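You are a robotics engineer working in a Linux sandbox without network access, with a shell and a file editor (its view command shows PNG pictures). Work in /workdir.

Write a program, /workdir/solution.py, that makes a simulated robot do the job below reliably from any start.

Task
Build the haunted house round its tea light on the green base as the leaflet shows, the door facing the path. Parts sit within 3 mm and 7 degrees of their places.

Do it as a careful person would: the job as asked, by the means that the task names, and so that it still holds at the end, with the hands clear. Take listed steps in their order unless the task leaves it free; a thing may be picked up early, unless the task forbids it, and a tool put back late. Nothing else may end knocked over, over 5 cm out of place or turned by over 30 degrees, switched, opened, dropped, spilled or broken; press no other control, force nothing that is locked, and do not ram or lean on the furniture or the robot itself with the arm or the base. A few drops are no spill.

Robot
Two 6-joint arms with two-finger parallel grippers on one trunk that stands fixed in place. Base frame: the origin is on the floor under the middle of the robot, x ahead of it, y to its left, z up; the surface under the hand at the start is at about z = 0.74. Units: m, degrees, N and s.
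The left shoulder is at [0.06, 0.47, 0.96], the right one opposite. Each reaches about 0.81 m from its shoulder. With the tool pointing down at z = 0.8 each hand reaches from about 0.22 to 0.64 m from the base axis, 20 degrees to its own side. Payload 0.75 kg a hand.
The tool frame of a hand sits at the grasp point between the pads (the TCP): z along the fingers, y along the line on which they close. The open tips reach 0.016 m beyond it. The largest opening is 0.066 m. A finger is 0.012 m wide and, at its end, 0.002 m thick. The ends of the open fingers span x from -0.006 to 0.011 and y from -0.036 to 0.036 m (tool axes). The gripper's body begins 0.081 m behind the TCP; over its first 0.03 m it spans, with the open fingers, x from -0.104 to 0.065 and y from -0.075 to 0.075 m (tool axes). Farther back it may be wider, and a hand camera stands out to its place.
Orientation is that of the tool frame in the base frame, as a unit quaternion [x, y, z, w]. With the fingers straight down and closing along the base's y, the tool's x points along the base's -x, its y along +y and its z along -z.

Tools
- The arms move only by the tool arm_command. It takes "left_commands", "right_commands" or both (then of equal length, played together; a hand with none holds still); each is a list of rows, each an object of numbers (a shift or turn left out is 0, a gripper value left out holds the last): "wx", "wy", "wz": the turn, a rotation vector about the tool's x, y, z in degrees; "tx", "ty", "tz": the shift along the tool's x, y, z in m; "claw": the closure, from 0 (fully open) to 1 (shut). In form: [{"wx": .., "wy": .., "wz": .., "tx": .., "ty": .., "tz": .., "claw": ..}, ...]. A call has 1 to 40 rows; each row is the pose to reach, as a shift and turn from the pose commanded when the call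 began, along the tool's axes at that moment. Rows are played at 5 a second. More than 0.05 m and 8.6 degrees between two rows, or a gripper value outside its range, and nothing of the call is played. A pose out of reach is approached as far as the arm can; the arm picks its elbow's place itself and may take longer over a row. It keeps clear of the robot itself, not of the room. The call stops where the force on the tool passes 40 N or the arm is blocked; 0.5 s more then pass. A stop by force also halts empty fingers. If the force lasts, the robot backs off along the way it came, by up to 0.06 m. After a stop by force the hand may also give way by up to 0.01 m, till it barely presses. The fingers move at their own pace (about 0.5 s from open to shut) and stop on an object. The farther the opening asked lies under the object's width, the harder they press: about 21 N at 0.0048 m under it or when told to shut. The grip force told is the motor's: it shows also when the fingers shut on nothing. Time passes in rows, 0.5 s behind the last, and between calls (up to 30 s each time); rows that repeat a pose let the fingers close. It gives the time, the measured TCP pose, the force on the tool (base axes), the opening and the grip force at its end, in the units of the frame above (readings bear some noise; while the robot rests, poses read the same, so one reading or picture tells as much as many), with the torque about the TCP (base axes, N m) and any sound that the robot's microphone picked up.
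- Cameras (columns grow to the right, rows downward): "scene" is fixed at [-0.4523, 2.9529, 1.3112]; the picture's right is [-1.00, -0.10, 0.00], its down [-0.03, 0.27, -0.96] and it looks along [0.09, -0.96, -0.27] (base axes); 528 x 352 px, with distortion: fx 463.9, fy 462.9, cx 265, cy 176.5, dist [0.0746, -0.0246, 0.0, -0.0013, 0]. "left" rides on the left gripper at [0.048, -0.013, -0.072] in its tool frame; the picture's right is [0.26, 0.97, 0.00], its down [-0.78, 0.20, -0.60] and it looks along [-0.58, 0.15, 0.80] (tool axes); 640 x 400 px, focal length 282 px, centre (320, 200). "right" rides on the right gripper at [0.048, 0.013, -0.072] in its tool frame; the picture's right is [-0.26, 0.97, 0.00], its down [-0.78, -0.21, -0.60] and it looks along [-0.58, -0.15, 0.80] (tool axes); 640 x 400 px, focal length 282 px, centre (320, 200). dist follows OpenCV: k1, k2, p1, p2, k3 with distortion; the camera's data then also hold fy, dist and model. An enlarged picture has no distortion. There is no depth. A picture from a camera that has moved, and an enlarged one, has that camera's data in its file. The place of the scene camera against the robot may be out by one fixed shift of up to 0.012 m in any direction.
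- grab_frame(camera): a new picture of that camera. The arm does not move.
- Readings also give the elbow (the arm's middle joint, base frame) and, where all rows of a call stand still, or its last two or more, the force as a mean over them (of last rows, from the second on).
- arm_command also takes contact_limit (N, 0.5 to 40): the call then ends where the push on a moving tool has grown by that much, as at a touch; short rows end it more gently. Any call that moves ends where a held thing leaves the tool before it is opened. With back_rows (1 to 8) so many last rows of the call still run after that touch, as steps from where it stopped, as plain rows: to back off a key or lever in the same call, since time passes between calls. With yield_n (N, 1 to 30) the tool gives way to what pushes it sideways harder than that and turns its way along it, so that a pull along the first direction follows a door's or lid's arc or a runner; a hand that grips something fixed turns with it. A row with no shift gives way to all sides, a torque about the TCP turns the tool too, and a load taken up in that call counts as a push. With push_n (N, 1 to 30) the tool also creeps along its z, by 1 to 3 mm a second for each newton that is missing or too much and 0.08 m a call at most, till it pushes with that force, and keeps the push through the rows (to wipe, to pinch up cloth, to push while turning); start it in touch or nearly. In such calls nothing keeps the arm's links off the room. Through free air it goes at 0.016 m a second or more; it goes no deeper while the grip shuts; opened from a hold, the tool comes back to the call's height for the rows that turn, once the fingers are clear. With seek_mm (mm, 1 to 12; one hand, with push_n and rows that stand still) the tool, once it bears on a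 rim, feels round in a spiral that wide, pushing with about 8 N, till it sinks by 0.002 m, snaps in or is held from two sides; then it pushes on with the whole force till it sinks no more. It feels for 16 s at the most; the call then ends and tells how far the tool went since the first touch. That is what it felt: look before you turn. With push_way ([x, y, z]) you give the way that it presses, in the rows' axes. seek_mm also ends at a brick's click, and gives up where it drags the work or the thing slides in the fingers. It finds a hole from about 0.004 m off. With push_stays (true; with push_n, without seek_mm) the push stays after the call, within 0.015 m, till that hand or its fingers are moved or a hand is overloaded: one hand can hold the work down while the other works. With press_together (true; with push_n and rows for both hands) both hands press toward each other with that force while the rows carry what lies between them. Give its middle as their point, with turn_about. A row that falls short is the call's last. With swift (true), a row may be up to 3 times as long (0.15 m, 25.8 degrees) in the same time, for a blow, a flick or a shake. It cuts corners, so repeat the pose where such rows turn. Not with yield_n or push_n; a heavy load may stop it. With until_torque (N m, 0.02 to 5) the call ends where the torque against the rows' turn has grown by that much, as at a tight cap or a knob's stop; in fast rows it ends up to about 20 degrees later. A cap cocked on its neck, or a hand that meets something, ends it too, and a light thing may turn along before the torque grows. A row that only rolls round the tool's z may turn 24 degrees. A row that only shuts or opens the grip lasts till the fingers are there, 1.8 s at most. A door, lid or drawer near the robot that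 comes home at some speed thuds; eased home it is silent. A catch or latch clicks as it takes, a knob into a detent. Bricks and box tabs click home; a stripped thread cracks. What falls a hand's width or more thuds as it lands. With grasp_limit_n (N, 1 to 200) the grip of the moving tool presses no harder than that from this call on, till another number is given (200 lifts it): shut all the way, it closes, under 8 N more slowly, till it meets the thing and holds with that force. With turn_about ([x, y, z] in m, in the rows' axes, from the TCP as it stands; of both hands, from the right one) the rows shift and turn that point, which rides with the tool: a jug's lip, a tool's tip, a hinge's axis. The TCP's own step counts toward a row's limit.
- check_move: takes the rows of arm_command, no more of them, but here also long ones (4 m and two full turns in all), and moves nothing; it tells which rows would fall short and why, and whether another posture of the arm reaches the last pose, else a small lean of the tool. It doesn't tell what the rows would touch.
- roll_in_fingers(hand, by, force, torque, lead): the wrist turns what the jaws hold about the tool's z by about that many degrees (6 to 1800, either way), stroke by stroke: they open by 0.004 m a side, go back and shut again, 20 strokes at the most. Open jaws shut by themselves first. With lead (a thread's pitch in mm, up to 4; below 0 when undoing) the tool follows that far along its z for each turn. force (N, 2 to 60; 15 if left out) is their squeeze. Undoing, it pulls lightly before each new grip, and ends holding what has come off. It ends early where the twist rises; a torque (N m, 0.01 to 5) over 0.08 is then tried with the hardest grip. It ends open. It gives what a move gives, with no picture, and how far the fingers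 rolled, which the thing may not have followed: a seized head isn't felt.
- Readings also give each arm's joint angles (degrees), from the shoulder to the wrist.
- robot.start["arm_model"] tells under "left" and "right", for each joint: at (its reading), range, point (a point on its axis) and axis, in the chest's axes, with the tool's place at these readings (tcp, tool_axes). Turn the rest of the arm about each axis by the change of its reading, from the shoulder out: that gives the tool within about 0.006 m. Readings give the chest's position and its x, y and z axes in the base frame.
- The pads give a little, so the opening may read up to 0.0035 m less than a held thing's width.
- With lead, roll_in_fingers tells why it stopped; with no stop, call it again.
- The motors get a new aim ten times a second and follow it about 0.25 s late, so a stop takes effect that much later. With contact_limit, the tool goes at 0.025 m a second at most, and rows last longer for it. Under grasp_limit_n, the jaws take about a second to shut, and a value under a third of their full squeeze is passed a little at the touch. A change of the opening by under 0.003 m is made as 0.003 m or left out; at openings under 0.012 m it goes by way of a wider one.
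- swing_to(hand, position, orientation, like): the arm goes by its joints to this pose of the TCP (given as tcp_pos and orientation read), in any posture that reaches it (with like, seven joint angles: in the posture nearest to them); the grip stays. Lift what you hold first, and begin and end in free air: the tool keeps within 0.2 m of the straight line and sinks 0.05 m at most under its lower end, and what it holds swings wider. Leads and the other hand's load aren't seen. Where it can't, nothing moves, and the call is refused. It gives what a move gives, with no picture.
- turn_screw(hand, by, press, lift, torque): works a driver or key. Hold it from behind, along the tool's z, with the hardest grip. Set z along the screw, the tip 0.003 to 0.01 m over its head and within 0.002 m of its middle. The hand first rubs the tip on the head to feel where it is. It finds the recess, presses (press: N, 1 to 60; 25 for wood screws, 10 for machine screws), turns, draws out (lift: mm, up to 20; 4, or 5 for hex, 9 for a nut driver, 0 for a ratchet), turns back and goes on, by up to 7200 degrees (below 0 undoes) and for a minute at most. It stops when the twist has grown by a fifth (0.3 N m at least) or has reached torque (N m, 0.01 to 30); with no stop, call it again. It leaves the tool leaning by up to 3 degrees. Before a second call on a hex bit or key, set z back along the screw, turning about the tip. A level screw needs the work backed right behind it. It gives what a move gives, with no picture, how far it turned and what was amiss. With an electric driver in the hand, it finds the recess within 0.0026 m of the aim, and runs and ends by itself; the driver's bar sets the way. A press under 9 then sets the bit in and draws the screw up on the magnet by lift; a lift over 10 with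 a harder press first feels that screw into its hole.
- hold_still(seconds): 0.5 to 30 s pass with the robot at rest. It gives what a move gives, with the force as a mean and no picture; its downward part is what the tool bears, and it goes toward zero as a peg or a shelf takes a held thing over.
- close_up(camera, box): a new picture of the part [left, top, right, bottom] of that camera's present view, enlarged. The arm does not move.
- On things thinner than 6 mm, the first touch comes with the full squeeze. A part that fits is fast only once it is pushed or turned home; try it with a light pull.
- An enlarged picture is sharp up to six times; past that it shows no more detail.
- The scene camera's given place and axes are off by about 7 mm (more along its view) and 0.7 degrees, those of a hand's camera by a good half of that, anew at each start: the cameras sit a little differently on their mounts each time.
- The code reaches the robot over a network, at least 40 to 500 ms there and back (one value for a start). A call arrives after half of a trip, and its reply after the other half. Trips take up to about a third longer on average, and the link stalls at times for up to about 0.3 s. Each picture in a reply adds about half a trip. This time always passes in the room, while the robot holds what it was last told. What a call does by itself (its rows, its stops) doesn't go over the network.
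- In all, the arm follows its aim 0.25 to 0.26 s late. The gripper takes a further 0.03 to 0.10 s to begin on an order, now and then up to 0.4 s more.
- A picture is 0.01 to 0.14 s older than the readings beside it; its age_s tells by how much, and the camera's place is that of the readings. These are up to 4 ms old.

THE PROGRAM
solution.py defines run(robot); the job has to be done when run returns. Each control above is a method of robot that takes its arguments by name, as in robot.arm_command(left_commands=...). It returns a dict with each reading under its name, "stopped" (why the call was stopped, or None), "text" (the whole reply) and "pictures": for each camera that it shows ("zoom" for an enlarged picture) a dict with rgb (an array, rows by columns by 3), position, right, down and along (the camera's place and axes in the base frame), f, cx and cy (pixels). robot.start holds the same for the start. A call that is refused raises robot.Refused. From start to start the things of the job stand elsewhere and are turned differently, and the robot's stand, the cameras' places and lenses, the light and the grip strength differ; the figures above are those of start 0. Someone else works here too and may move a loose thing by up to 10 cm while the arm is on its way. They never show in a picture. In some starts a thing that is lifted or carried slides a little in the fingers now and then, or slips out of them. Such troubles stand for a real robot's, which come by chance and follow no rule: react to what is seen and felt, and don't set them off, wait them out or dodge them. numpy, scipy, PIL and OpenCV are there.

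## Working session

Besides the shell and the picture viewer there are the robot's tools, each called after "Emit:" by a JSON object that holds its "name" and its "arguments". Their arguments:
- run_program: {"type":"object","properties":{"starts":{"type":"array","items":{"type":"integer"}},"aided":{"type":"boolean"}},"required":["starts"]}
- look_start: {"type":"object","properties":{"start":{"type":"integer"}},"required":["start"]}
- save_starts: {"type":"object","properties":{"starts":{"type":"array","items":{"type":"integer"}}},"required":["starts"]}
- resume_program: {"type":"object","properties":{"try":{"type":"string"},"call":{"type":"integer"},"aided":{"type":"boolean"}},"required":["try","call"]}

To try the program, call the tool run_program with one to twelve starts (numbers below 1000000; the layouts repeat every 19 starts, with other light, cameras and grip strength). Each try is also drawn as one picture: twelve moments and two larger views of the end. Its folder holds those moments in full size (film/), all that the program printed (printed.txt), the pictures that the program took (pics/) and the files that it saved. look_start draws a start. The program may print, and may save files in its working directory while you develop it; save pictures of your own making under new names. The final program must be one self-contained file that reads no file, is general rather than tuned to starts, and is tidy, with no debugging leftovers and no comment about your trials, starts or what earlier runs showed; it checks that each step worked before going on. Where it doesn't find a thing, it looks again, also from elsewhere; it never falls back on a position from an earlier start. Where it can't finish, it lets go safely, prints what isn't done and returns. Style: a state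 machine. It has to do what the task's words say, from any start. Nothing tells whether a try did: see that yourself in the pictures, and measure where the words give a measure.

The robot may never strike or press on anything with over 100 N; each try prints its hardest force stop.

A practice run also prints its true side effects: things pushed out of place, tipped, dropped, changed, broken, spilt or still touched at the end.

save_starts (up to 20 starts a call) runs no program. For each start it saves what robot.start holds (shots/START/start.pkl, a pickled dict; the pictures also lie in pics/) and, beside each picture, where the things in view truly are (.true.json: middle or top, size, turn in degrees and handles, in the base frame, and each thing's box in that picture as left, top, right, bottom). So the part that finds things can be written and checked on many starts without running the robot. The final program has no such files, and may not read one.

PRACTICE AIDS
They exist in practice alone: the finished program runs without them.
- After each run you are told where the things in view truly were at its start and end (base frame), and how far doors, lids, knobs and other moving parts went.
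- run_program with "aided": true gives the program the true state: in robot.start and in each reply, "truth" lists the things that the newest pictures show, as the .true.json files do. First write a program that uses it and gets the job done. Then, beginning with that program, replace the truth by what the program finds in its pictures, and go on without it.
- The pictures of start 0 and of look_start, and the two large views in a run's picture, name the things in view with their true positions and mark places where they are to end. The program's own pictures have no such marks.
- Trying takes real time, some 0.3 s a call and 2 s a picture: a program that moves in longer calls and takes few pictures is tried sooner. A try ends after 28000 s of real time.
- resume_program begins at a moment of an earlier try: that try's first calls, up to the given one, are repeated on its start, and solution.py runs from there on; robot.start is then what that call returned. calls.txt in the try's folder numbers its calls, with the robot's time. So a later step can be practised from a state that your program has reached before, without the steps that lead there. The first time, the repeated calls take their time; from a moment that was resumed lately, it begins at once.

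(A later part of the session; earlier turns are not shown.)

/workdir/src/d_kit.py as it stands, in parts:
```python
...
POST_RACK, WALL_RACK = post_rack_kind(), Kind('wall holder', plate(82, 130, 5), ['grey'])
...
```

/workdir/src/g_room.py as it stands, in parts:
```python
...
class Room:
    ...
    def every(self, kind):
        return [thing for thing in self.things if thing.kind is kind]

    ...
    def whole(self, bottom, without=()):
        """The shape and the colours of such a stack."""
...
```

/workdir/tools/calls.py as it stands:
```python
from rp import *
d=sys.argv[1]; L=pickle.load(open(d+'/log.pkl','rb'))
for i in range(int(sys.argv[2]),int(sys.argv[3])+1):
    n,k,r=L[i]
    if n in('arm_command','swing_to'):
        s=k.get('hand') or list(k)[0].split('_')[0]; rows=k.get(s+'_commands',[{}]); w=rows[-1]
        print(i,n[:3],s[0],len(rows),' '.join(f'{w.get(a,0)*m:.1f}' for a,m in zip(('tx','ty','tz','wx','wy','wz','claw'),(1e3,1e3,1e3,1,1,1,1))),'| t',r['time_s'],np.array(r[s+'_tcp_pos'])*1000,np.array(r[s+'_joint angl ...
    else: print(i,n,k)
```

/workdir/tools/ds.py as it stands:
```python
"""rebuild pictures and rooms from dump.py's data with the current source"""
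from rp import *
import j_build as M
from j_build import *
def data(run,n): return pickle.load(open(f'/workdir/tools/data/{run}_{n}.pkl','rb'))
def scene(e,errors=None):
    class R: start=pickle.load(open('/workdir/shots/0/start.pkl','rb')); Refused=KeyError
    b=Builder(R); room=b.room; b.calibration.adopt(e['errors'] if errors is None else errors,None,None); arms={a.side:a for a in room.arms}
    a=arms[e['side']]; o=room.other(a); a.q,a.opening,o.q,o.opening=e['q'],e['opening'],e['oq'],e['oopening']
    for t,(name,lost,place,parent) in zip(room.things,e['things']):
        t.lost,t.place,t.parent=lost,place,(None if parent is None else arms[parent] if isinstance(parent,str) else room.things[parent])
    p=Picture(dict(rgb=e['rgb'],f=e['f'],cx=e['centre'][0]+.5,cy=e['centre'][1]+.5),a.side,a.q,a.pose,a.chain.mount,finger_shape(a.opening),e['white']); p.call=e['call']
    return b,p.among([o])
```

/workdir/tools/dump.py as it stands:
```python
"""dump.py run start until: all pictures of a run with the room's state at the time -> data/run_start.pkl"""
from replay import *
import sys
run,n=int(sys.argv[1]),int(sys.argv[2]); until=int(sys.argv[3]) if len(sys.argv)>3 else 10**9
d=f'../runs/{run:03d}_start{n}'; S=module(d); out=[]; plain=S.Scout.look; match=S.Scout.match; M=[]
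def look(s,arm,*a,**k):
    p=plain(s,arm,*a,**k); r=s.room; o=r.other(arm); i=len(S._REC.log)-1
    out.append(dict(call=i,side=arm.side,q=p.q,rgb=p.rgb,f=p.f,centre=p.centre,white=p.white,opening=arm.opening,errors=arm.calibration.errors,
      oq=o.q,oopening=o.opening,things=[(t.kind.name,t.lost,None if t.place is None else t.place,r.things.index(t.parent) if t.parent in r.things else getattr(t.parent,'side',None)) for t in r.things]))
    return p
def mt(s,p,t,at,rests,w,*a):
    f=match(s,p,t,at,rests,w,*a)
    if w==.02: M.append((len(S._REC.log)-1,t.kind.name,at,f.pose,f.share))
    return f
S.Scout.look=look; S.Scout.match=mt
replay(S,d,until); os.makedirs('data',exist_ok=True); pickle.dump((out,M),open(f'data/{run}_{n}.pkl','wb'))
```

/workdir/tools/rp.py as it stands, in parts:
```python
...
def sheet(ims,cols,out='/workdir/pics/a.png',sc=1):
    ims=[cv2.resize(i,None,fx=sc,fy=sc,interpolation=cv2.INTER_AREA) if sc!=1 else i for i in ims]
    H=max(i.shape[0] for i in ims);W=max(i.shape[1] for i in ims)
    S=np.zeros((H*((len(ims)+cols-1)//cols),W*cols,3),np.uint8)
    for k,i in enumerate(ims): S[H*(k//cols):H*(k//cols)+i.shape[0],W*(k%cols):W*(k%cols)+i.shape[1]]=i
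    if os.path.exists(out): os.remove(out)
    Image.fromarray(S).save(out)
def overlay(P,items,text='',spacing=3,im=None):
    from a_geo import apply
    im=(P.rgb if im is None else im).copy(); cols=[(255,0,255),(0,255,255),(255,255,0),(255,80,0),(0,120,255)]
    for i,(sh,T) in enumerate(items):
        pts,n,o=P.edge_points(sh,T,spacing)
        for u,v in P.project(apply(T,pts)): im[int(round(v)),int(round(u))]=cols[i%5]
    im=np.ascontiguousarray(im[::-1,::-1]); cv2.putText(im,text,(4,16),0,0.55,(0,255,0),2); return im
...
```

View /workdir/pics/a.png

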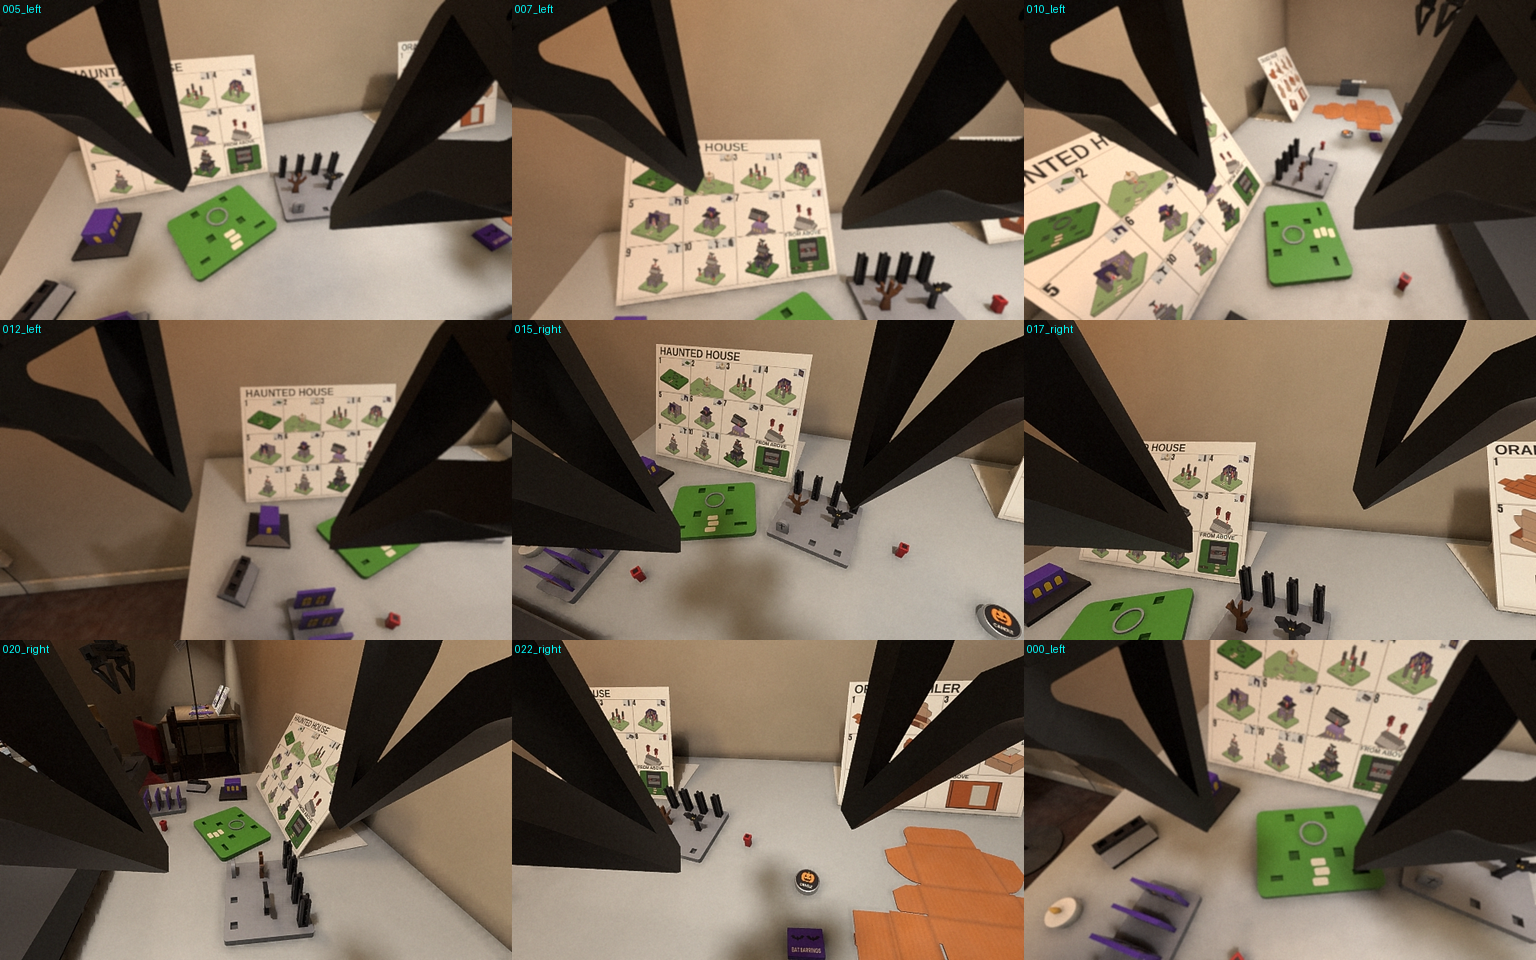

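```bash
cd /workdir && export OMP_NUM_THREADS=1 && python dev/mont.py pics/a.png 4 0.6 180 $(ls runs/026_start78/pics/*_left.png | tail -n +6 | head -12) && sed -n 255,272p src/h_plan.py && cat src/c_body.py
```

```text
    def handing_over(self, arm, seats):
        """The best move by which the other arm takes over what this one holds, for one of these seats."""
        thing = arm.load
        return self.exchange(arm, thing, inv(thing.place), arm.opening, self.prospects(thing, seats), self.offerings(arm, thing))

    # ---- the building site

    def building_costs(self, sites):
        """About how hard it would be to finish the house with the base at each of these sites."""
        room, total = self.room, np.zeros(len(sites))
        house, frames = [room.base], {BASE: np.eye(4)}
        for step in room.steps:
            taken, built = [thing for thing in room.things if thing.kind in frames], list(house)
            for seat in step:
                frames[seat.kind] = frames[seat.support.kind] @ seat.spot
                house.append(Thing(seat.kind, room.base.pose @ frames[seat.kind]))
            picks = {kind: [self.picks(thing, self.LOOSE, taken)[3].min(1) for thing in room.spare(kind)]
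                     for kind in {seat.kind for seat in step}}
from b_shape import *
#---
# ---------------------------------------------------------------- the robot's geometry

SIDES = ('left', 'right')
OUTWARD = {'left': 1, 'right': -1}
SHOULDER = {side: np.array([0.06, 0.47 * OUTWARD[side], 0.96]) for side in SIDES}
UPPER, UPPER_BEND, FORE, HAND = 0.3059, 11.22 * DEG, 0.3, 0.2
MOUNT = {'left': twist(np.r_[0.0483, -0.0129, -0.07245, np.radians([-31.16, -23.97, 72.44])]),
         'right': twist(np.r_[0.0483, 0.0129, -0.07245, np.radians([-25.67, -33.42, 100.85])])}
FOCAL = 282.0
DOWN = np.diag([-1.0, 1.0, -1.0])
WIDEST = 0.066
PAD = np.array([0.003, 0.0, 0.008])             # where the fingers hold, in the tool's frame
FINGER = np.array([[16.4, -2, 8.5, 1], [-20, -14, 15.6, 17.6], [-45, -26, 26, 25], [-75, -26, 26, 25]])
JOINT_RANGE = np.radians([[-130, -90, 32, -168, 12, -168], [130, 69.8, 151, 168, 120, 168]])
JOINT_EASE = np.radians([10, 8, 26, 10, 22, 10])


def ease(q):
    """How well an arm works in these postures: 1 at best, below 0 where it doesn't."""
    return np.minimum((np.minimum(q - JOINT_RANGE[0], JOINT_RANGE[1] - q) / JOINT_EASE).min(-1), 1)


def motion(at, points, axes):
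    """The twists, in the frame `at`, of unit turns about these axes: one column each."""
    R = at[:3, :3]
    return np.c_[np.cross(axes, at[:3, 3] - points) @ R, axes @ R].T


class Chain:
    """An arm's geometry, with the errors of its joints' zeros, its camera's mount and its shoulder."""

    def __init__(self, side, errors=np.zeros(18)):
        self.zeros = errors[:6]
        self.mount = twist(errors[6:12]) @ MOUNT[side]
        self.root = shift(SHOULDER[side]) @ twist(errors[12:])

    def links(self, q):
        """The tool's frame, and for each joint a point on its axis and the axis' direction."""
        q = np.moveaxis(q + self.zeros, -1, 0)
        turned = self.root[:3, :3] @ rz(q[0])
        fore = turned @ ry(q[1] + q[2])
        rolled = fore @ rz(q[3])
        R = rolled @ ry(q[4]) @ rz(q[5])
        elbow = self.root[:3, 3] + (turned @ ry(q[1] + UPPER_BEND))[..., 2] * UPPER
        wrist = elbow + fore[..., 2] * FORE
        shoulder = np.broadcast_to(self.root[:3, 3], wrist.shape)
        axes = [turned[..., 2], turned[..., 1], turned[..., 1], fore[..., 2], rolled[..., 1], R[..., 2]]
        return (frame(R, wrist + HAND * R[..., 2]),
                np.stack([shoulder, shoulder, elbow, wrist, wrist, wrist], -2), np.stack(axes, -2))

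    def tool(self, q):
        return self.links(q)[0]

    def joints(self, T):
        """Joint angles for tool frames, elbow up; the arm is stretched out where it can't reach."""
        T = inv(self.root) @ T
        w = T[..., :3, 3] - HAND * T[..., :3, 2]
        bend = np.arccos(np.clip(((w * w).sum(-1) - UPPER ** 2 - FORE ** 2) / (2 * UPPER * FORE), -1, 1))
        turn = np.arctan2(w[..., 1], w[..., 0])
        lift = np.arctan2(norm(w[..., :2]), w[..., 2]) - np.arctan2(FORE * np.sin(bend), UPPER + FORE * np.cos(bend))
        M = ry(-lift - bend) @ rz(-turn) @ T[..., :3, :3]
        return np.stack([turn, lift - UPPER_BEND, bend + UPPER_BEND, np.arctan2(M[..., 1, 2], M[..., 0, 2]),
                         lean_of(M), np.arctan2(M[..., 2, 1], -M[..., 2, 0])], -1) - self.zeros

    def sharpen(self, q, T):
        """The joint angles that agree best with their readings q and with the tool frame read, T."""
        tool, points, axes = self.links(q)
        J, doubt = motion(tool, points, axes), spread(0.13, 0.055)
        return q + J.T @ np.linalg.solve(J @ J.T + doubt / (0.03 * DEG) ** 2, untwist(inv(tool) @ T))

    def body(self, q, balls):
        """Where a hand's balls and those of its forearm are in these postures, and their radii."""
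        tool, points, axes = self.links(q)
        back = np.arange(1, 5)[:, None] * 0.06
        fore = points[..., None, 3, :] - back * axes[..., None, 3, :]
        return np.concatenate([apply(tool, balls[:, :3]), fore], -2), np.r_[balls[:, 3], [0.045] * len(back)]

    def looking(self, eye, point, roll=0.0):
        """The postures in which the camera at `eye` has the point in the part of its view that
        the fingers leave free."""
        ahead = unit(point - eye)
        left = unit(np.cross(UP, ahead))
        R = np.stack([left, np.cross(ahead, left), ahead], -1) @ rz(roll) @ rx(-17 * DEG)
        return self.joints(frame(R, eye) @ inv(self.mount))

    def lookouts(self, point, distances, heights):
        """Postures with ease that look at the point from these distances and heights (degrees)."""
        sideways = np.radians(np.arange(-90, 91, 22.5))
        far, high, bearing, roll = grid(distances, np.radians(heights), sideways, sideways[::2]).T
        home = self.root[:3, 3] - point
        eyes = point + far[:, None] * (rz(np.arctan2(home[1], home[0]) + bearing) @ ry(-high))[..., 0]
        postures = self.looking(eyes, point, roll)
        return postures[(ease(postures) > 0.3) & (np.abs(eyes[:, :2] - [0.32, 0]) < [0.3, 0.62]).all(1)]


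def fingertips(openings):
    """The four corners of the fingers' ends at each of these openings, in the tool's frame."""
    corners = level(grid(FINGER[0, 1:3], (-1, 1)), FINGER[0, 0]) * MM
    return corners + np.multiply.outer(openings / 2, np.sign(corners) * [0, 1, 0])


def above(tools, height):
    """The tool frames, each raised as far as needed to keep its fingertips at this height."""
    return raised(tools, np.maximum(height - apply(tools, fingertips(0.0))[..., 2].min(-1), 0))


def backed(tools):
    """The tool frames, each drawn back along its fingers till these are well clear."""
    return tools @ shift(-0.12 * UP)


def drawn(tools, distance):
    """The tool frames, each drawn up as steeply as can be with neither finger nearing the other's place."""
    closing = tools[..., :3, 1]
    return shift(np.multiply.outer(distance, unit(UP - closing * closing[..., 2:]))) @ tools


@functools.lru_cache
def finger_shape(opening):
    """The fingers as they hide things from the cameras."""
    shape = Shape()
    for k in (-1, 1):
        rings = [level(rect(b - a, t, (a + b) / 2, k * (opening / MM + t) / 2), z) for z, a, b, t in FINGER]
        shape.lump(*rings[:2]).lump(*rings[1:])
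    return shape


def arm_shape(elbow):
    """A hand without its fingers, and its forearm, in the tool's frame."""
    shape = Shape()
    for outline, front, back in ((rect(50, 156), -72, -120), (rect(182, 66, -17), -68, -128), (rect(90, 90), -120, -240)):
        shape.lump(level(outline, front), level(outline, back))
    cube = grid(*[(-35, 35)] * 3)
    return shape.lump(cube - UP * HAND / MM, cube + elbow / MM)


@functools.lru_cache
def hand_balls(opening):
    """Balls (x, y, z, radius) in the tool's frame that cover a hand with its two cameras."""
    balls = [(0, y, -96, 24) for y in np.linspace(-55, 55, 6)]
    balls += [(x, y, -101, 26) for x in (-35, -60, -82) for y in (-10, 10)]
    balls += [(56, -14, -84, 19), (56, 14, -84, 19), (30, 0, -96, 22), *[(0, 0, z, 42) for z in (-130, -165, -200)]]
    for z in (16.4, 11, 5, -2, -10, -19, -29, -40, -52, -66):
        a, b, t = (np.interp(-z, -FINGER[:, 0], FINGER[:, k]) for k in (1, 2, 3))
        r = min(t / 2, 6)
        for x, y in grid(np.linspace(a + r / 2, b - r / 2, 3), np.unique([r, t - r])):
            balls += [(x, k * (opening / MM / 2 + y), min(z, 16.4 - r), r) for k in (-1, 1)]
    return np.array(balls) * MM
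```

View /workdir/pics/a.png

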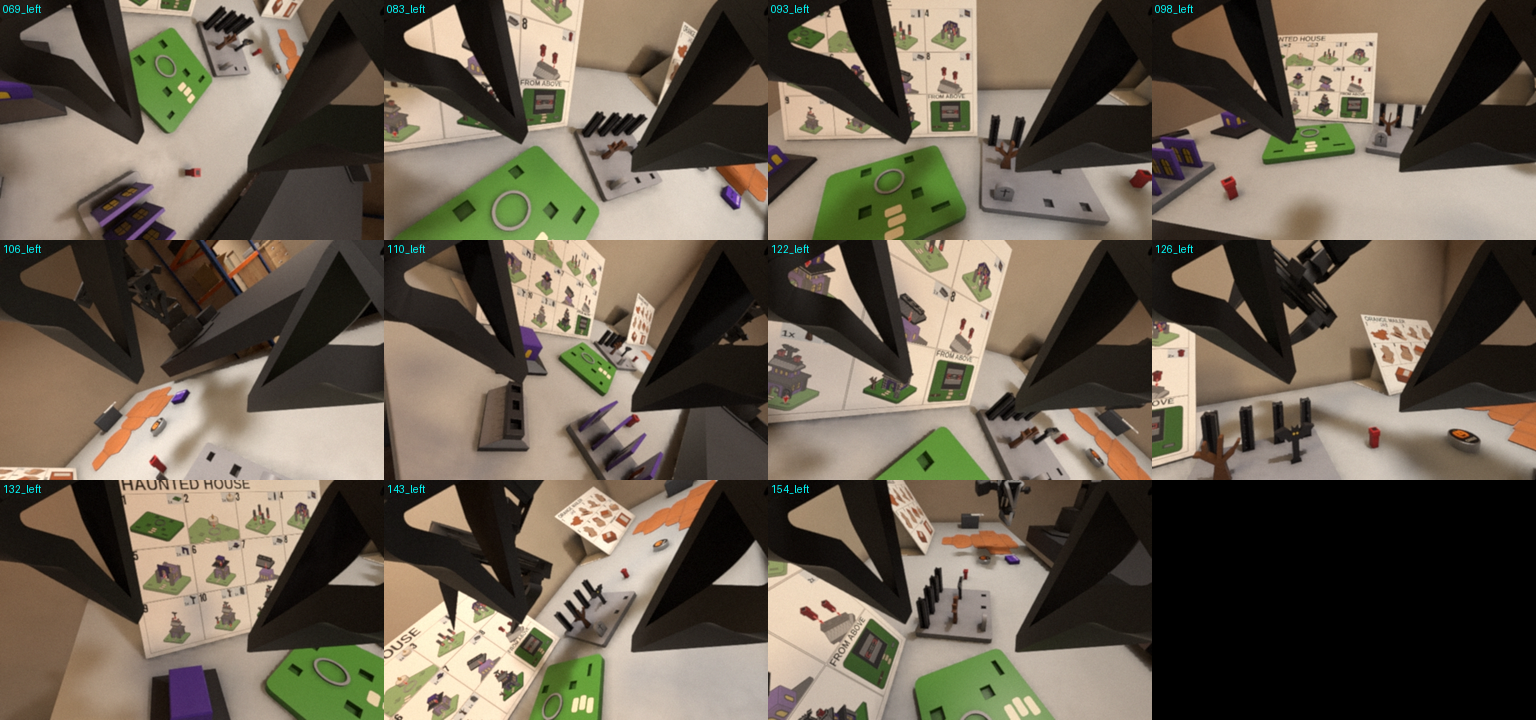

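```bash
cd /workdir && grep -n "SETBACK" runs/026_start71/trace.txt; grep -n -v "match\|cand\|study" runs/026_start71/trace.txt | cut -c1-220 | sed -n 1,110p
```

```text
95: 129 SETBACK the base was not gripped well
101: 135 SETBACK the base is not where it was
150: 221 SETBACK the post did not go in
199: 316 SETBACK the post did not go in
259: 421 SETBACK the wall holder is not where it was
298: 494 SETBACK the wall holder is not where it was
1:   0 == survey t=0 cpu=1
2:  18 == find_base t=28 cpu=1
3:  18 == calibrate t=28 cpu=4
22:  40 == search t=96 cpu=8
32:  42    confirm tea light True [279.1 368.5 740.6] -3 l0
37:  44    confirm chimney True [394.9 -2.5 741.3] 0 l1
42:  45    confirm chimney True [357.9 11.5 740.7] 66 l0
43:  45 == choose t=135 cpu=49
44:  45 == approach t=135 cpu=69 roof left cost 0.00 tilt 0 w 20+11 at [371.3 96.5 739.8] 3 to [420.0 375.0 740.0]
45:  48    fit roof: s0.85 n332 d[-0.5 -0.0 1.6][0.0 -0.0 0.0]
46:  48    refit roof True [370.9 96.5 741.4] 2.7 lean 0.1
47:  48 == grasp t=171 cpu=71
48:  54    homed [0.08 -0.23 0.14] in 2
49:  55 == carry t=180 cpu=72 width 18.9
50:  57 == aim t=188 cpu=72 width 18.9
51:  59    fit roof: s0.88 n472 d[0.4 0.0 0.1][0.3 -0.1 0.0]
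52:  59 == insert t=188 cpu=72
53:  65    lower e0 left 1.4 n5 [2.0 -0.0 10.7]0.6 [1.0 0.3 5.8]1.8 [1.0 0.3 3.3]1.9 [0.2 0.4 1.8]1.7 [0.4 0.3 1.4]5.8
54:  65 == release t=194 cpu=72
55:  68 == check t=199 cpu=72
56:  69    fit roof: s0.81 n335 d[0.8 0.8 0.5][0.2 -0.4 -0.0]
57:  69    refit roof True [420.8 375.8 740.5] 2.7 lean 0.4
58:  69 == choose t=199 cpu=72
59:  69 == approach t=199 cpu=72 chimney left cost 0.01 tilt 10 w 15+11 at [394.9 -2.5 741.3] 0 to [520.0 375.0 740.0]
60:  72    fit chimney: s0.89 n79 d[0.6 -0.6 0.0][-0.5 -0.1 0.9]
61:  72    refit chimney True [395.5 -3.1 741.3] 1.2 lean 0.6
62:  72 == grasp t=211 cpu=75
63:  78    homed [-0.01 -0.63 -0.75] in 3
64:  79 == carry t=220 cpu=75 width 13.9
65:  82 == aim t=233 cpu=75 width 13.8
66:  84    fit chimney: s0.88 n108 d[0.9 0.7 0.2][0.4 -0.9 0.2]
67:  84 == insert t=233 cpu=75
68:  91    lower e0 left 1.3 n6 [-2.1 1.1 8.1]1.3 [1.9 0.4 5.1]0.1 [2.9 0.3 4.2]-0.1 [-0.4 0.3 2.2]0.6 [0.3 0.2 1.9]1.6 [1.1 0.1 1.3]4.2
69:  91 == release t=241 cpu=75
70:  94 == check t=245 cpu=75
71:  95    fit chimney: s0.90 n85 d[0.3 -0.2 0.7][-0.3 0.1 -0.3]
72:  95    refit chimney True [520.3 374.8 740.7] 0.0 lean 0.4
73:  95 == choose t=245 cpu=76
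74:  95 == approach t=245 cpu=76 chimney left cost 0.00 tilt 0 w 15+11 at [357.9 11.5 740.7] 66 to [250.0 145.0 740.0]
75:  95    no way left [-8 34 89 -8 57 -87] [-58 49 61 3 70 -120]
76:  99    fit chimney: s0.89 n83 d[-0.6 -0.8 0.3][-0.1 0.5 0.6]
77:  99    refit chimney True [358.3 10.6 740.9] 67.0 lean 0.5
78:  99 == grasp t=258 cpu=77
79: 104    homed [0.77 -0.26 0.62] in 2
80: 105 == carry t=266 cpu=77 width 13.8
81: 107 == aim t=272 cpu=77 width 13.8
82: 109    fit chimney: s0.85 n132 d[-0.2 0.4 0.2][-0.1 0.0 -0.5]
83: 109 == insert t=272 cpu=77
84: 115    lower e0 left 1.1 n5 [0.9 0.2 11.2]1.2 [-0.0 -0.4 5.7]1.7 [-0.0 -0.2 3.2]1.2 [-0.4 0.3 1.2]3.3 [-0.3 0.2 1.1]9.2
85: 115 == release t=279 cpu=77
86: 118 == check t=284 cpu=77
87: 119    fit chimney: s0.90 n80 d[0.3 0.1 -0.2][0.1 0.4 0.1]
88: 119    refit chimney True [250.0 145.3 739.8] 66.6 lean 0.4
89: 119 == choose t=284 cpu=77
90: 119 == approach t=284 cpu=77 base left cost 0.29 tilt 20 w 50+5 at [534.6 -13.5 740.0] -177 to [380.0 60.0 740.0]
91: 122    fit base: s0.99 n486 d[0.5 -1.3 1.2][-0.1 -0.1 -0.0]
92: 122    refit base True [534.0 -12.2 741.2] -177.0 lean 0.1
93: 122 == grasp t=297 cpu=78
94: 128    homed [2.35 -1.60 4.77] in 3
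95: 129 SETBACK the base was not gripped well
96: 129 == recover t=305 cpu=78
97: 133 == choose t=311 cpu=78
98: 133 == approach t=311 cpu=90 base left cost 0.43 tilt 10 w 20+5 at [534.0 -12.2 741.2] -177 to [380.0 60.0 740.0]
99: 135    fit base: s0.17 n268 d[1.7 1.3 0.3][0.1 0.0 -3.1]
100: 135    refit base False [534.0 -12.2 741.2] -177.0 lean 0.1
101: 135 SETBACK the base is not where it was
102: 135 == search t=329 cpu=92
103: 135    try_seats base False
106: 137 == choose t=329 cpu=93
107: 137 == approach t=329 cpu=109 base right cost 0.02 tilt 20 w 55+5 at [465.9 11.8 741.4] -176 to [360.0 60.0 740.0]
108: 137    no way right [14 18 122 90 58 111] [57 46 59 -18 63 60]
109: 142    fit base: s0.99 n371 d[0.7 0.0 -0.9][0.1 -0.1 0.1]
110: 142    refit base True [465.2 11.7 740.5] -175.9 lean 0.0
111: 142 == grasp t=365 cpu=111
112: 148    homed [-0.20 0.37 0.13] in 3
113: 149 == drag t=374 cpu=111 width 54.7
114: 151 == release t=382 cpu=111
115: 154 == check t=386 cpu=111
116: 155    fit base: s0.99 n280 d[0.7 0.1 0.6][0.0 -0.0 -0.5]
117: 155    refit base True [364.3 57.5 740.6] -132.4 lean 0.0
118: 155 == choose t=386 cpu=111
119: 155 == approach t=386 cpu=111 tea light left cost 0.52 tilt 20 w 37+11 at [279.1 368.5 740.6] -3 to [379.1 44.0 754.6]
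120: 159    fit tea light: s0.93 n84 d[0.7 -0.1 0.3][-0.3 -0.0 -0.6]
121: 159    refit tea light True [279.8 368.4 740.9] -3.6 lean 0.3
122: 159 == grasp t=393 cpu=111
123: 166    homed [0.47 0.34 0.37] in 3
124: 167 == carry t=403 cpu=111 width 35.0
125: 169 == aim t=411 cpu=112 width 35.0
126: 171    fit tea light: s0.91 n125 d[-0.1 0.0 0.9][-0.4 -0.2 -0.4]
127: 171    fit base: s0.99 n666 d[-0.6 0.3 0.8][-0.0 -0.0 -0.0]
128: 171 == insert t=411 cpu=112
129: 186    lower e4 left 0.5 n14 [-0.1 2.5 8.5]0.7 [1.4 1.2 4.3]0.8 [-0.6 -0.4 1.1]1.4 [-0.6 -0.6 1.2]0.3 [-0.1 -0.7 1.3]0.6 [1.4 -2.0 0.5]1.6 [1.0 -1.9 0.5]2.4 [-1.2 -0.3 0.5]-0.4 [-0.5 0.7 0.5]-2.1 [0.1 0.7 0.5]0.6 [0
130: 186 == release t=425 cpu=112
131: 189 == check t=429 cpu=112
132: 191    fit base: s0.92 n837 d[-0.1 0.3 -0.2][-0.1 0.0 -0.0]
133: 191    fit base: s0.98 n741 d[0.0 -0.0 -0.0][0.0 0.0 -0.0]
134: 191    fit tea light: s0.96 n110 d[-0.7 0.6 0.4][0.0 0.0 -0.8]
135: 191    gauge 11
136: 191 == choose t=429 cpu=112
137: 191 == approach t=429 cpu=113 post right cost 0.09 tilt 30 w 16+11 at [377.3 -94.5 744.1] -99 to [377.8 95.0 745.2]
138: 194    fit post holder: s0.81 n384 d[0.8 0.3 0.7][-0.1 -0.3 -0.1]
139: 194    refit post holder True [309.4 -151.0 740.9] -99.4 lean 0.3
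140: 194 == grasp t=439 cpu=113
141: 199    homed [-0.60 -0.13 -0.12] in 2
142: 200 == carry t=448 cpu=113 width 15.0
143: 202 == aim t=455 cpu=113 width 15.0
144: 204    fit post: s0.83 n241 d[0.6 -0.7 0.2][-1.1 -0.2 0.1]
145: 204    fit base: s0.95 n522 d[0.5 0.1 -0.4][0.1 0.0 -0.0]
146: 204 == insert t=455 cpu=113
147: 207    probe1 belief [-1.6 0.5 23.3] seen [-1.4 0.8 23.0] part [0.2 0.5 -0.6] seat [-0.1 0.1 -0.3] rot [0.0 0.4 0.1] s0.86 0.94
```

```bash
cd /workdir && sed -n '248,$p' runs/026_start71/trace.txt | cut -c1-230; cat runs/026_start71/printed.txt | cut -c1-300; cd tools; python calls.py ../runs/026_start71 121 136 | cut -c1-250
```

```text
 413    probe2 belief [0.8 -1.1 0.3] seen [-0.2 -1.2 0.4] part [-0.7 -0.4 0.7] seat [0.3 -0.4 0.7] rot [-0.5 0.2 0.3] s0.89 0.72
 413 == release t=706 cpu=122
 416 == check t=711 cpu=122
 418    fit base: s0.86 n1682 d[-0.2 0.3 0.3][-0.2 0.1 -0.0]
 418    fit base: s0.71 n1469 d[0.0 -0.0 -0.1][0.1 -0.0 -0.0]
 418    fit window wall: s0.75 n116 d[-0.5 -2.1 0.4][-2.1 0.9 0.7]
 418    gauge 11
 418 == choose t=711 cpu=122
 418 == approach t=711 cpu=122 window wall left cost 0.01 tilt 10 w 5+11 at [442.5 249.9 745.1] -80 to [356.1 17.9 755.2]
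 421    fit wall holder: s0.61 n484 d[0.5 -0.2 0.8][-0.0 0.5 -0.4]
 421    refit wall holder False [426.8 247.0 741.1] -79.7 lean 0.1
 421 SETBACK the wall holder is not where it was
 421 == search t=719 cpu=123
 421    try_seats wall holder False
 421    cand wall holder 
 423    cand wall holder [425 247 740] l1 s0.52 w-0.6 t0.82 | [489 169 754] l0 s0.43 w-1.4 t0.55 | [645 451 740] l0 s0.42 w-1.7 t0.49
 426       match l0 s0.63 n641 w2.0 t0.70
 428    confirm wall holder False 
 430       match l1 s0.21 n561 w-8.0 t0.39
 432    confirm wall holder False 
 436    cand wall holder [426 247 741] l0 s0.70 w3.3 t0.80 | [432 280 738] l1 s0.38 w-3.5 t0.54 | [341 494 740] l0 s0.40 w-2.5 t0.06
 438       match l2 s0.57 n633 w0.4 t0.84
 439    confirm wall holder False 
 443    cand wall holder [436 209 741] l1 s0.33 w-4.7 t0.52 | [463 -3 741] l0 s0.29 w-4.0 t0.27 | [292 -168 753] l1 s0.35 w-2.5 t0.38
 447    cand wall holder [696 -182 740] l0 s0.54 w-0.2 t0.27 | [699 -167 740] l0 s0.44 w-1.3 t0.28
 449    cand wall holder [735 -171 740] l0 s0.55 w-0.0 t0.38 | [476 -462 740] l0 s0.40 w-1.6 t0.11 | [304 -481 740] l1 s0.31 w-3.8 t0.46
 451       match l0 s0.26 n254 w-4.7 t0.25
 451    confirm wall holder False 
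 455    cand wall holder [413 206 755] l0 s0.30 w-4.8 t0.52 | [405 494 740] l0 s0.37 w-3.4 t0.50 | [523 485 740] l0 s0.23 w-6.3 t0.16
 459    cand wall holder [329 231 740] l1 s0.55 w-0.0 t0.52 | [747 -100 740] l0 s0.44 w-0.7 t0.39 | [663 454 740] l0 s0.34 w-2.8 t0.45
 461       match l1 s0.14 n500 w-9.1 t0.24
 461    confirm wall holder False 
 463       match l1 s0.29 n260 w-4.2 t0.18
 463    confirm wall holder False 
 468    cand wall holder [558 109 740] l0 s0.46 w-0.9 t0.19 | [412 -611 740] l0 s0.37 w-1.7 t0.51 | [706 -372 739] l0 s0.35 w-3.6 t0.21
 470       match l1 s0.21 n639 w-8.6 t0.78
 472    confirm wall holder False 
 476    cand wall holder [737 -217 740] l0 s0.50 w-0.2 t0.42 | [739 -606 740] l0 s0.50 w-0.6 t0.65 | [772 -844 740] l0 s0.43 w-1.4 t0.60
 478       match l0 s0.17 n379 w-7.4 t0.15
 478    confirm wall holder False 
 480       match l0 s0.19 n524 w-8.3 t0.20
 480    confirm wall holder False 
 484    cand wall holder [395 237 740] l1 s0.42 w-2.7 t0.59 | [257 -22 740] l0 s0.28 w-4.2 t0.55 | [302 85 756] l1 s0.29 w-5.5 t0.15
 488    cand wall holder [458 253 740] l0 s0.56 w0.2 t0.46 | [400 472 740] l0 s0.51 w-0.5 t0.26
 489       match l0 s0.63 n448 w1.8 t0.58
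 491    confirm wall holder True [426.2 247.9 742.4] -80 l0
 491 == choose t=856 cpu=143
 491 == approach t=856 cpu=143 window wall left cost 0.01 tilt 10 w 5+11 at [442.0 250.7 746.4] -80 to [356.1 17.9 755.2]
 494    fit wall holder: s0.59 n497 d[1.5 0.3 -0.4][0.1 0.5 0.0]
 494    refit wall holder False [426.2 247.9 742.4] -80.2 lean 0.0
 494 SETBACK the wall holder is not where it was
 494 == search t=868 cpu=143
 494    try_seats wall holder False
 494    cand wall holder 
 496    cand wall holder [426 246 741] l0 s0.70 w3.3 t0.88 | [488 268 741] l0 s0.46 w-1.7 t0.22 | [427 197 755] l0 s0.33 w-4.5 t0.79
 499       match l0 s0.62 n625 w1.6 t0.57
 501    confirm wall holder False 
 504    cand wall holder [426 247 740] l0 s0.69 w2.8 t0.94 | [416 266 741] l1 s0.40 w-2.9 t0.59 | [435 225 740] l0 s0.38 w-3.7 t0.43
 505       match l2 s0.59 n622 w0.9 t0.83
 506    confirm wall holder False 
 511    cand wall holder [438 412 739] l0 s0.39 w-2.4 t0.32 | [460 495 740] l1 s0.42 w-2.4 t0.36
 515    cand wall holder [374 321 740] l0 s0.33 w-4.3 t0.49 | [213 -42 740] l0 s0.29 w-3.9 t0.24
 517    cand wall holder [180 -208 740] l0 s0.47 w-0.6 t0.17 | [739 -585 740] l0 s0.62 w0.7 t0.19 | [404 -480 740] l0 s0.28 w-2.6 t0.25
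 521    cand wall holder [432 291 741] l1 s0.28 w-5.4 t0.31 | [391 513 740] l0 s0.33 w-3.7 t0.72 | [253 409 740] l0 s0.25 w-5.0 t0.32
 525    cand wall holder [328 231 740] l1 s0.54 w-0.1 t0.57 | [493 282 741] l0 s0.45 w-0.9 t0.75 | [434 192 740] l1 s0.27 w-4.5 t0.63
 527       match l0 s0.21 n378 w-6.6 t0.38
 529    confirm wall holder False 
 531       match l0 s0.51 n427 w-0.9 t0.43
 533    confirm wall holder False 
 537    cand wall holder [756 -545 740] l0 s0.38 w-2.5 t0.30 | [437 -559 740] l0 s0.32 w-3.7 t0.63 | [826 -689 740] l0 s0.36 w-3.2 t0.12
 539    cand wall holder [498 219 740] l0 s0.31 w-2.8 t0.51 | [502 408 740] l1 s0.31 w-2.7 t0.12 | [525 503 740] l0 s0.27 w-2.5 t0.29
 543    cand wall holder [492 259 740] l1 s0.45 w-2.0 t0.64 | [513 229 741] l0 s0.36 w-3.7 t0.71 | [428 440 740] l0 s0.19 w-5.9 t0.20
 547    cand wall holder [399 220 754] l1 s0.33 w-4.9 t0.37 | [226 -290 740] l0 s0.22 w-2.7 t0.39 | [815 684 740] l0 s0.03 w-4.3 t0.90
 547 == give_up t=969 cpu=160
 547 == park t=969 cpu=160
 549 == report t=977 cpu=160
Setback: the base was not gripped well
Setback: the base is not where it was
Setback: the post did not go in
Setback: the post did not go in
Setback: the wall holder is not where it was
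Setback: the wall holder is not where it was
Not done: window wall, window wall, door wall, upper storey, roof, chimney, chimney, bat, tree, gravestone.
121 arm r 35 85.3 -340.9 91.7 21.4 -42.8 -115.9 0.0 | t 296.9 [ 415.7 -202.3  894.3] [ 14.6  21.6 122.1  92.6  58.1 107. ] F [1.2 0.4 0.9] w 0.0659 0.2  
122 close_up {'camera': 'left', 'box': [206, 0, 640, 271]}
123 arm l 1 0.0 0.0 0.0 0.0 0.0 0.0 0.2 | t 298.0 [463.1  16.8 829.6] [ 45.   49.8  57.4  12.   58.2 -52.6] F [-5.7  5.4  1.1] w 0.0558 0.0  
124 arm l 4 -8.1 -2.1 33.7 -0.3 -0.1 0.1 0.0 | t 299.4 [462.8   1.8 799.1] [ 46.1  55.2  53.   12.   57.2 -52.1] F [-4.7  6.   0.8] w 0.0558 0.2  
125 arm l 5 9.6 -5.7 22.3 0.8 0.3 0.1 0.0 | t 301.1 [460.5   1.4 778.8] [ 46.2  56.7  54.   12.5  54.8 -53. ] F [-0.8  0.2  0.4] w 0.0558 0.0  
126 arm l 3 2.0 3.5 7.9 0.0 0.0 0.0 0.0 | t 302.3 [462.9  -0.3 769.4] [ 46.1  58.6  52.1  12.5  55.  -53.1] F [-6.2  5.7  2. ] w 0.0557 0.0  
127 arm l 1 0.5 -0.9 5.3 0.0 0.0 0.0 0.0 | t 303.2 [463.6  -0.9 769.4] [ 46.1  58.7  51.9  12.6  55.  -53.2] F [-7.1  7.1  6.9] w 0.0557 0.1  
128 arm l 2 1.4 0.1 4.8 0.0 0.0 0.0 0.0 | t 304.3 [464.6  -2.1 769.3] [ 46.1  58.9  51.7  12.7  54.7 -53.2] F [-8.4  9.1 10.4] w 0.0554 0.0  
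129 arm l 1 0.0 0.0 0.0 0.0 0.0 0.0 0.2 | t 305.2 [464.9  -2.4 769.3] [ 46.1  58.9  51.6  12.7  54.7 -53.2] F [-7.9  8.3 10.1] w 0.0557 0.0  
130 arm l 8 -23.8 9.4 -58.5 -1.8 -1.7 0.4 0.0 | t 307.4 [462.7  -0.6 792.7] [ 46.1  56.9  50.8  12.1  58.5 -52.3] F [-0.2  1.2 -1.8] w 0.0558 0.1  
131 arm l 1 0.0 0.0 0.0 0.0 0.0 0.0 0.0 | t 308.7 [463.8  -0.8 795.5] [ 46.1  56.6  50.7  11.9  58.5 -52.2] F [ 2.6 -1.6 -1.5] w 0.0658 0.0  
132 arm r 6 18.4 -32.1 -13.8 0.4 1.0 -3.0 0.0 | t 310.6 [ 415.2 -202.8  915.6] [ 14.5  18.2 122.   90.4  58.2 110.7] F [-1.4 -0.4 -1.9] w 0.0659 0.0  
133 arm r 1 0.0 0.0 0.0 0.0 0.0 0.0 0.0 | t 311.4 [ 415.5 -202.7  916.1] [ 14.5  18.2 121.9  90.4  58.2 110.7] F [ 0.   0.5 -2.9] w 0.0659 0.0  
134 arm l 17 49.0 -5.8 -9.3 10.1 22.8 90.9 0.0 | t 329.2 [464.2  47.1 792.2] [  50.    54.5   54.7  -12.2   65.  -128.4] F [ 1.7 -1.  -1.9] w 0.0658 0.1  
135 grab_frame {'camera': 'left'}
136 grab_frame {'camera': 'left'}
```

```bash
cd /workdir/tools && export OMP_NUM_THREADS=1 && cat replay.py && (timeout 550 python dump.py 26 71 430 > /tmp/d71.txt 2>&1 &) ; timeout 560 python dump.py 26 72 > /tmp/d72.txt 2>&1; tail -3 /tmp/d71.txt /tmp/d72.txt; grep -n "wall\|SETB" ../runs/026_start72/trace.txt | cut -c1-200 | head -60
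```

```text
"""replay(d, until) with the run's own solution.py; returns the module"""
from rp import *
import importlib.util
def module(d):
    spec=importlib.util.spec_from_file_location('sol',d+'/solution.py'); S=importlib.util.module_from_spec(spec); sys.modules['sol']=S; spec.loader.exec_module(S); return S
def replay(S,d,until=10**9):
    R=Replay(d,until); init=S.Builder.__init__
    def keep(s,r): init(s,r); S.B=s
    S.Builder.__init__=keep
    try: S.run(R)
    except End as e: print('replay',e,R.i)
    return S.B
24:  40    cand wall holder [349 268 740] l0 s0.76 w5.7 t0.77 | [351 247 753] l0 s0.51 w-1.2 t0.78 | [318 -463 739] l1 s0.42 w-2.6 t0.27
172: 245 == approach t=565 cpu=101 window wall left cost 0.09 tilt 20 w 5+11 at [364.7 271.4 743.9] 102 to [382.0 10.0 754.2]
173: 248    fit wall holder: s0.84 n444 d[-0.9 -0.8 0.9][-0.1 0.1 -0.0]
174: 248    refit wall holder True [350.0 267.3 740.9] 102.2 lean 0.2
179: 258    fit window wall: s0.91 n245 d[-0.5 -0.3 -1.1][-0.4 0.1 -0.0]
189: 283    fit window wall: s0.57 n167 d[1.9 -0.7 1.4][-0.5 -0.5 -0.3]
193: 285    fit window wall: s0.63 n265 d[1.9 -0.2 1.0][0.1 -0.6 -0.6]
196: 285 == approach t=632 cpu=105 window wall left cost 0.01 tilt 0 w 5+11 at [334.4 263.9 745.0] 102 to [403.8 56.6 754.3]
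197: 287    fit wall holder: s0.71 n526 d[0.9 0.4 -0.3][0.0 -0.2 0.1]
198: 287    refit wall holder True [349.4 268.0 740.6] 102.3 lean 0.1
203: 299    fit window wall: s0.89 n104 d[-0.3 0.1 -0.3][0.1 0.2 0.1]
213: 331    fit window wall: s0.91 n42 d[-0.4 -0.1 -1.8][0.2 -0.1 -0.1]
216: 331 == approach t=703 cpu=106 window wall left cost 0.00 tilt 0 w 5+11 at [302.5 257.8 744.7] 102 to [336.0 32.4 754.0]
217: 334    fit wall holder: s0.71 n380 d[-0.3 -0.7 0.1][-0.2 -0.1 -0.0]
218: 334    refit wall holder True [350.2 267.9 740.7] 102.3 lean 0.2
223: 346    fit window wall: s0.69 n205 d[0.5 -0.1 0.3][0.2 -0.5 -0.9]
226: 346    fit window wall: s0.67 n209 d[-0.3 -0.3 3.3][0.2 0.0 -0.4]
236: 369    fit window wall: s0.48 n183 d[-0.7 0.1 -2.0][0.1 1.2 0.5]
240: 371    fit window wall: s0.47 n276 d[-0.6 -0.5 -1.0][-0.4 1.1 0.8]
244: 373    fit window wall: s0.51 n375 d[0.5 -0.6 -0.2][-0.4 0.1 0.7]
246: 373 SETBACK the window wall does not sit well
251: 374    fit window wall: s0.58 n150 d[0.7 0.7 -0.7][1.0 0.2 0.9]
256: 377    confirm window wall False 
257: 377    try_seats window wall False
258: 377    cand window wall 
259: 379    cand window wall [336 32 754] l0 s0.46 w-1.0 t0.97 | [351 85 754] l0 s0.47 w-0.8 t0.16 | [637 418 742] l90 s0.28 w-1.7 t0.07
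263: 382    confirm window wall False 
264: 386    cand window wall [327 -370 740] l0 s0.42 w-0.9 t0.02 | [310 -442 742] l90 s0.52 w-0.3 t0.17 | [730 481 742] l90 s0.34 w-2.3 t0.67
265: 391    cand window wall [330 -480 742] l90 s0.58 w0.2 t0.61 | [287 -631 740] l0 s0.52 w-0.3 t0.74 | [495 -679 742] l90 s0.52 w-0.2 t0.76
269: 395    confirm window wall False 
273: 398    confirm window wall False 
274: 402    cand window wall [217 -49 740] l0 s0.33 w-2.6 t0.00
275: 406    cand window wall [466 -444 742] l90 s0.51 w-0.6 t0.09 | [342 -511 742] l90 s0.48 w-1.1 t0.52 | [375 -555 742] l90 s0.49 w-0.9 t0.98
279: 409    confirm window wall False 
280: 413    cand window wall [384 474 740] l0 s0.46 w-1.1 t0.46 | [369 553 743] l90 s0.46 w-1.3 t0.69 | [407 521 742] l90 s0.44 w-1.8 t0.82
284: 416    confirm window wall False 
287: 417    confirm window wall False 
288: 421    cand window wall [331 -481 743] l90 s0.52 w-0.2 t0.62 | [389 -610 742] l90 s0.45 w-0.8 t0.79 | [552 -641 742] l90 s0.39 w-1.3 t0.68
292: 425    confirm window wall False 
296: 428    confirm window wall False 
297: 432    cand window wall [337 -512 742] l90 s0.51 w-0.4 t0.77 | [666 -233 740] l0 s0.40 w-2.0 t0.80 | [604 -223 740] l0 s0.30 w-3.8 t0.87
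301: 436    confirm window wall False 
304: 438    confirm window wall False 
305: 440    cand window wall 
306: 444    cand window wall [264 233 742] l90 s0.43 w-1.6 t0.40 | [251 310 740] l0 s0.46 w-1.5 t0.31 | [283 291 740] l0 s0.39 w-2.4 t0.02
309: 446    confirm window wall False 
312: 447    confirm window wall False 
313: 451    cand window wall [261 -212 756] l90 s0.66 w1.1 t0.00 | [253 -247 742] l90 s0.35 w-1.6 t0.08 | [751 -564 742] l90 s0.45 w-0.8 t0.00tail: option used in invalid context -- 3
```

```bash
cd /workdir/tools && export OMP_NUM_THREADS=1 && sleep 20; cat /tmp/d71.txt /tmp/d72.txt | tail -n 8; cat > t31.py <<'E'
from ds import *
ims=[]
for n,calls in ((71,(421,426)),(72,(248,287,334))):
    D,_=data(26,n)
    for e in D:
        if e['call'] in calls:
            b,p=scene(e); r=b.room; t=r.every(WALL_RACK)[0]
            sh,_=r.whole(t); ims.append(overlay(p,[(sh,t.pose)],f'{n} {e["call"]}',4))
sheet(ims,3,sc=1)
E
python t31.py
```

```text
Setback: the base was not gripped well
Setback: the base is not where it was
Setback: the post did not go in
Setback: the post did not go in
Setback: the wall holder is not where it was
replay end 431
Setback: the window wall does not sit well
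Not done: window wall, door wall, upper storey, roof, chimney, chimney, bat, tree, gravestone.
```

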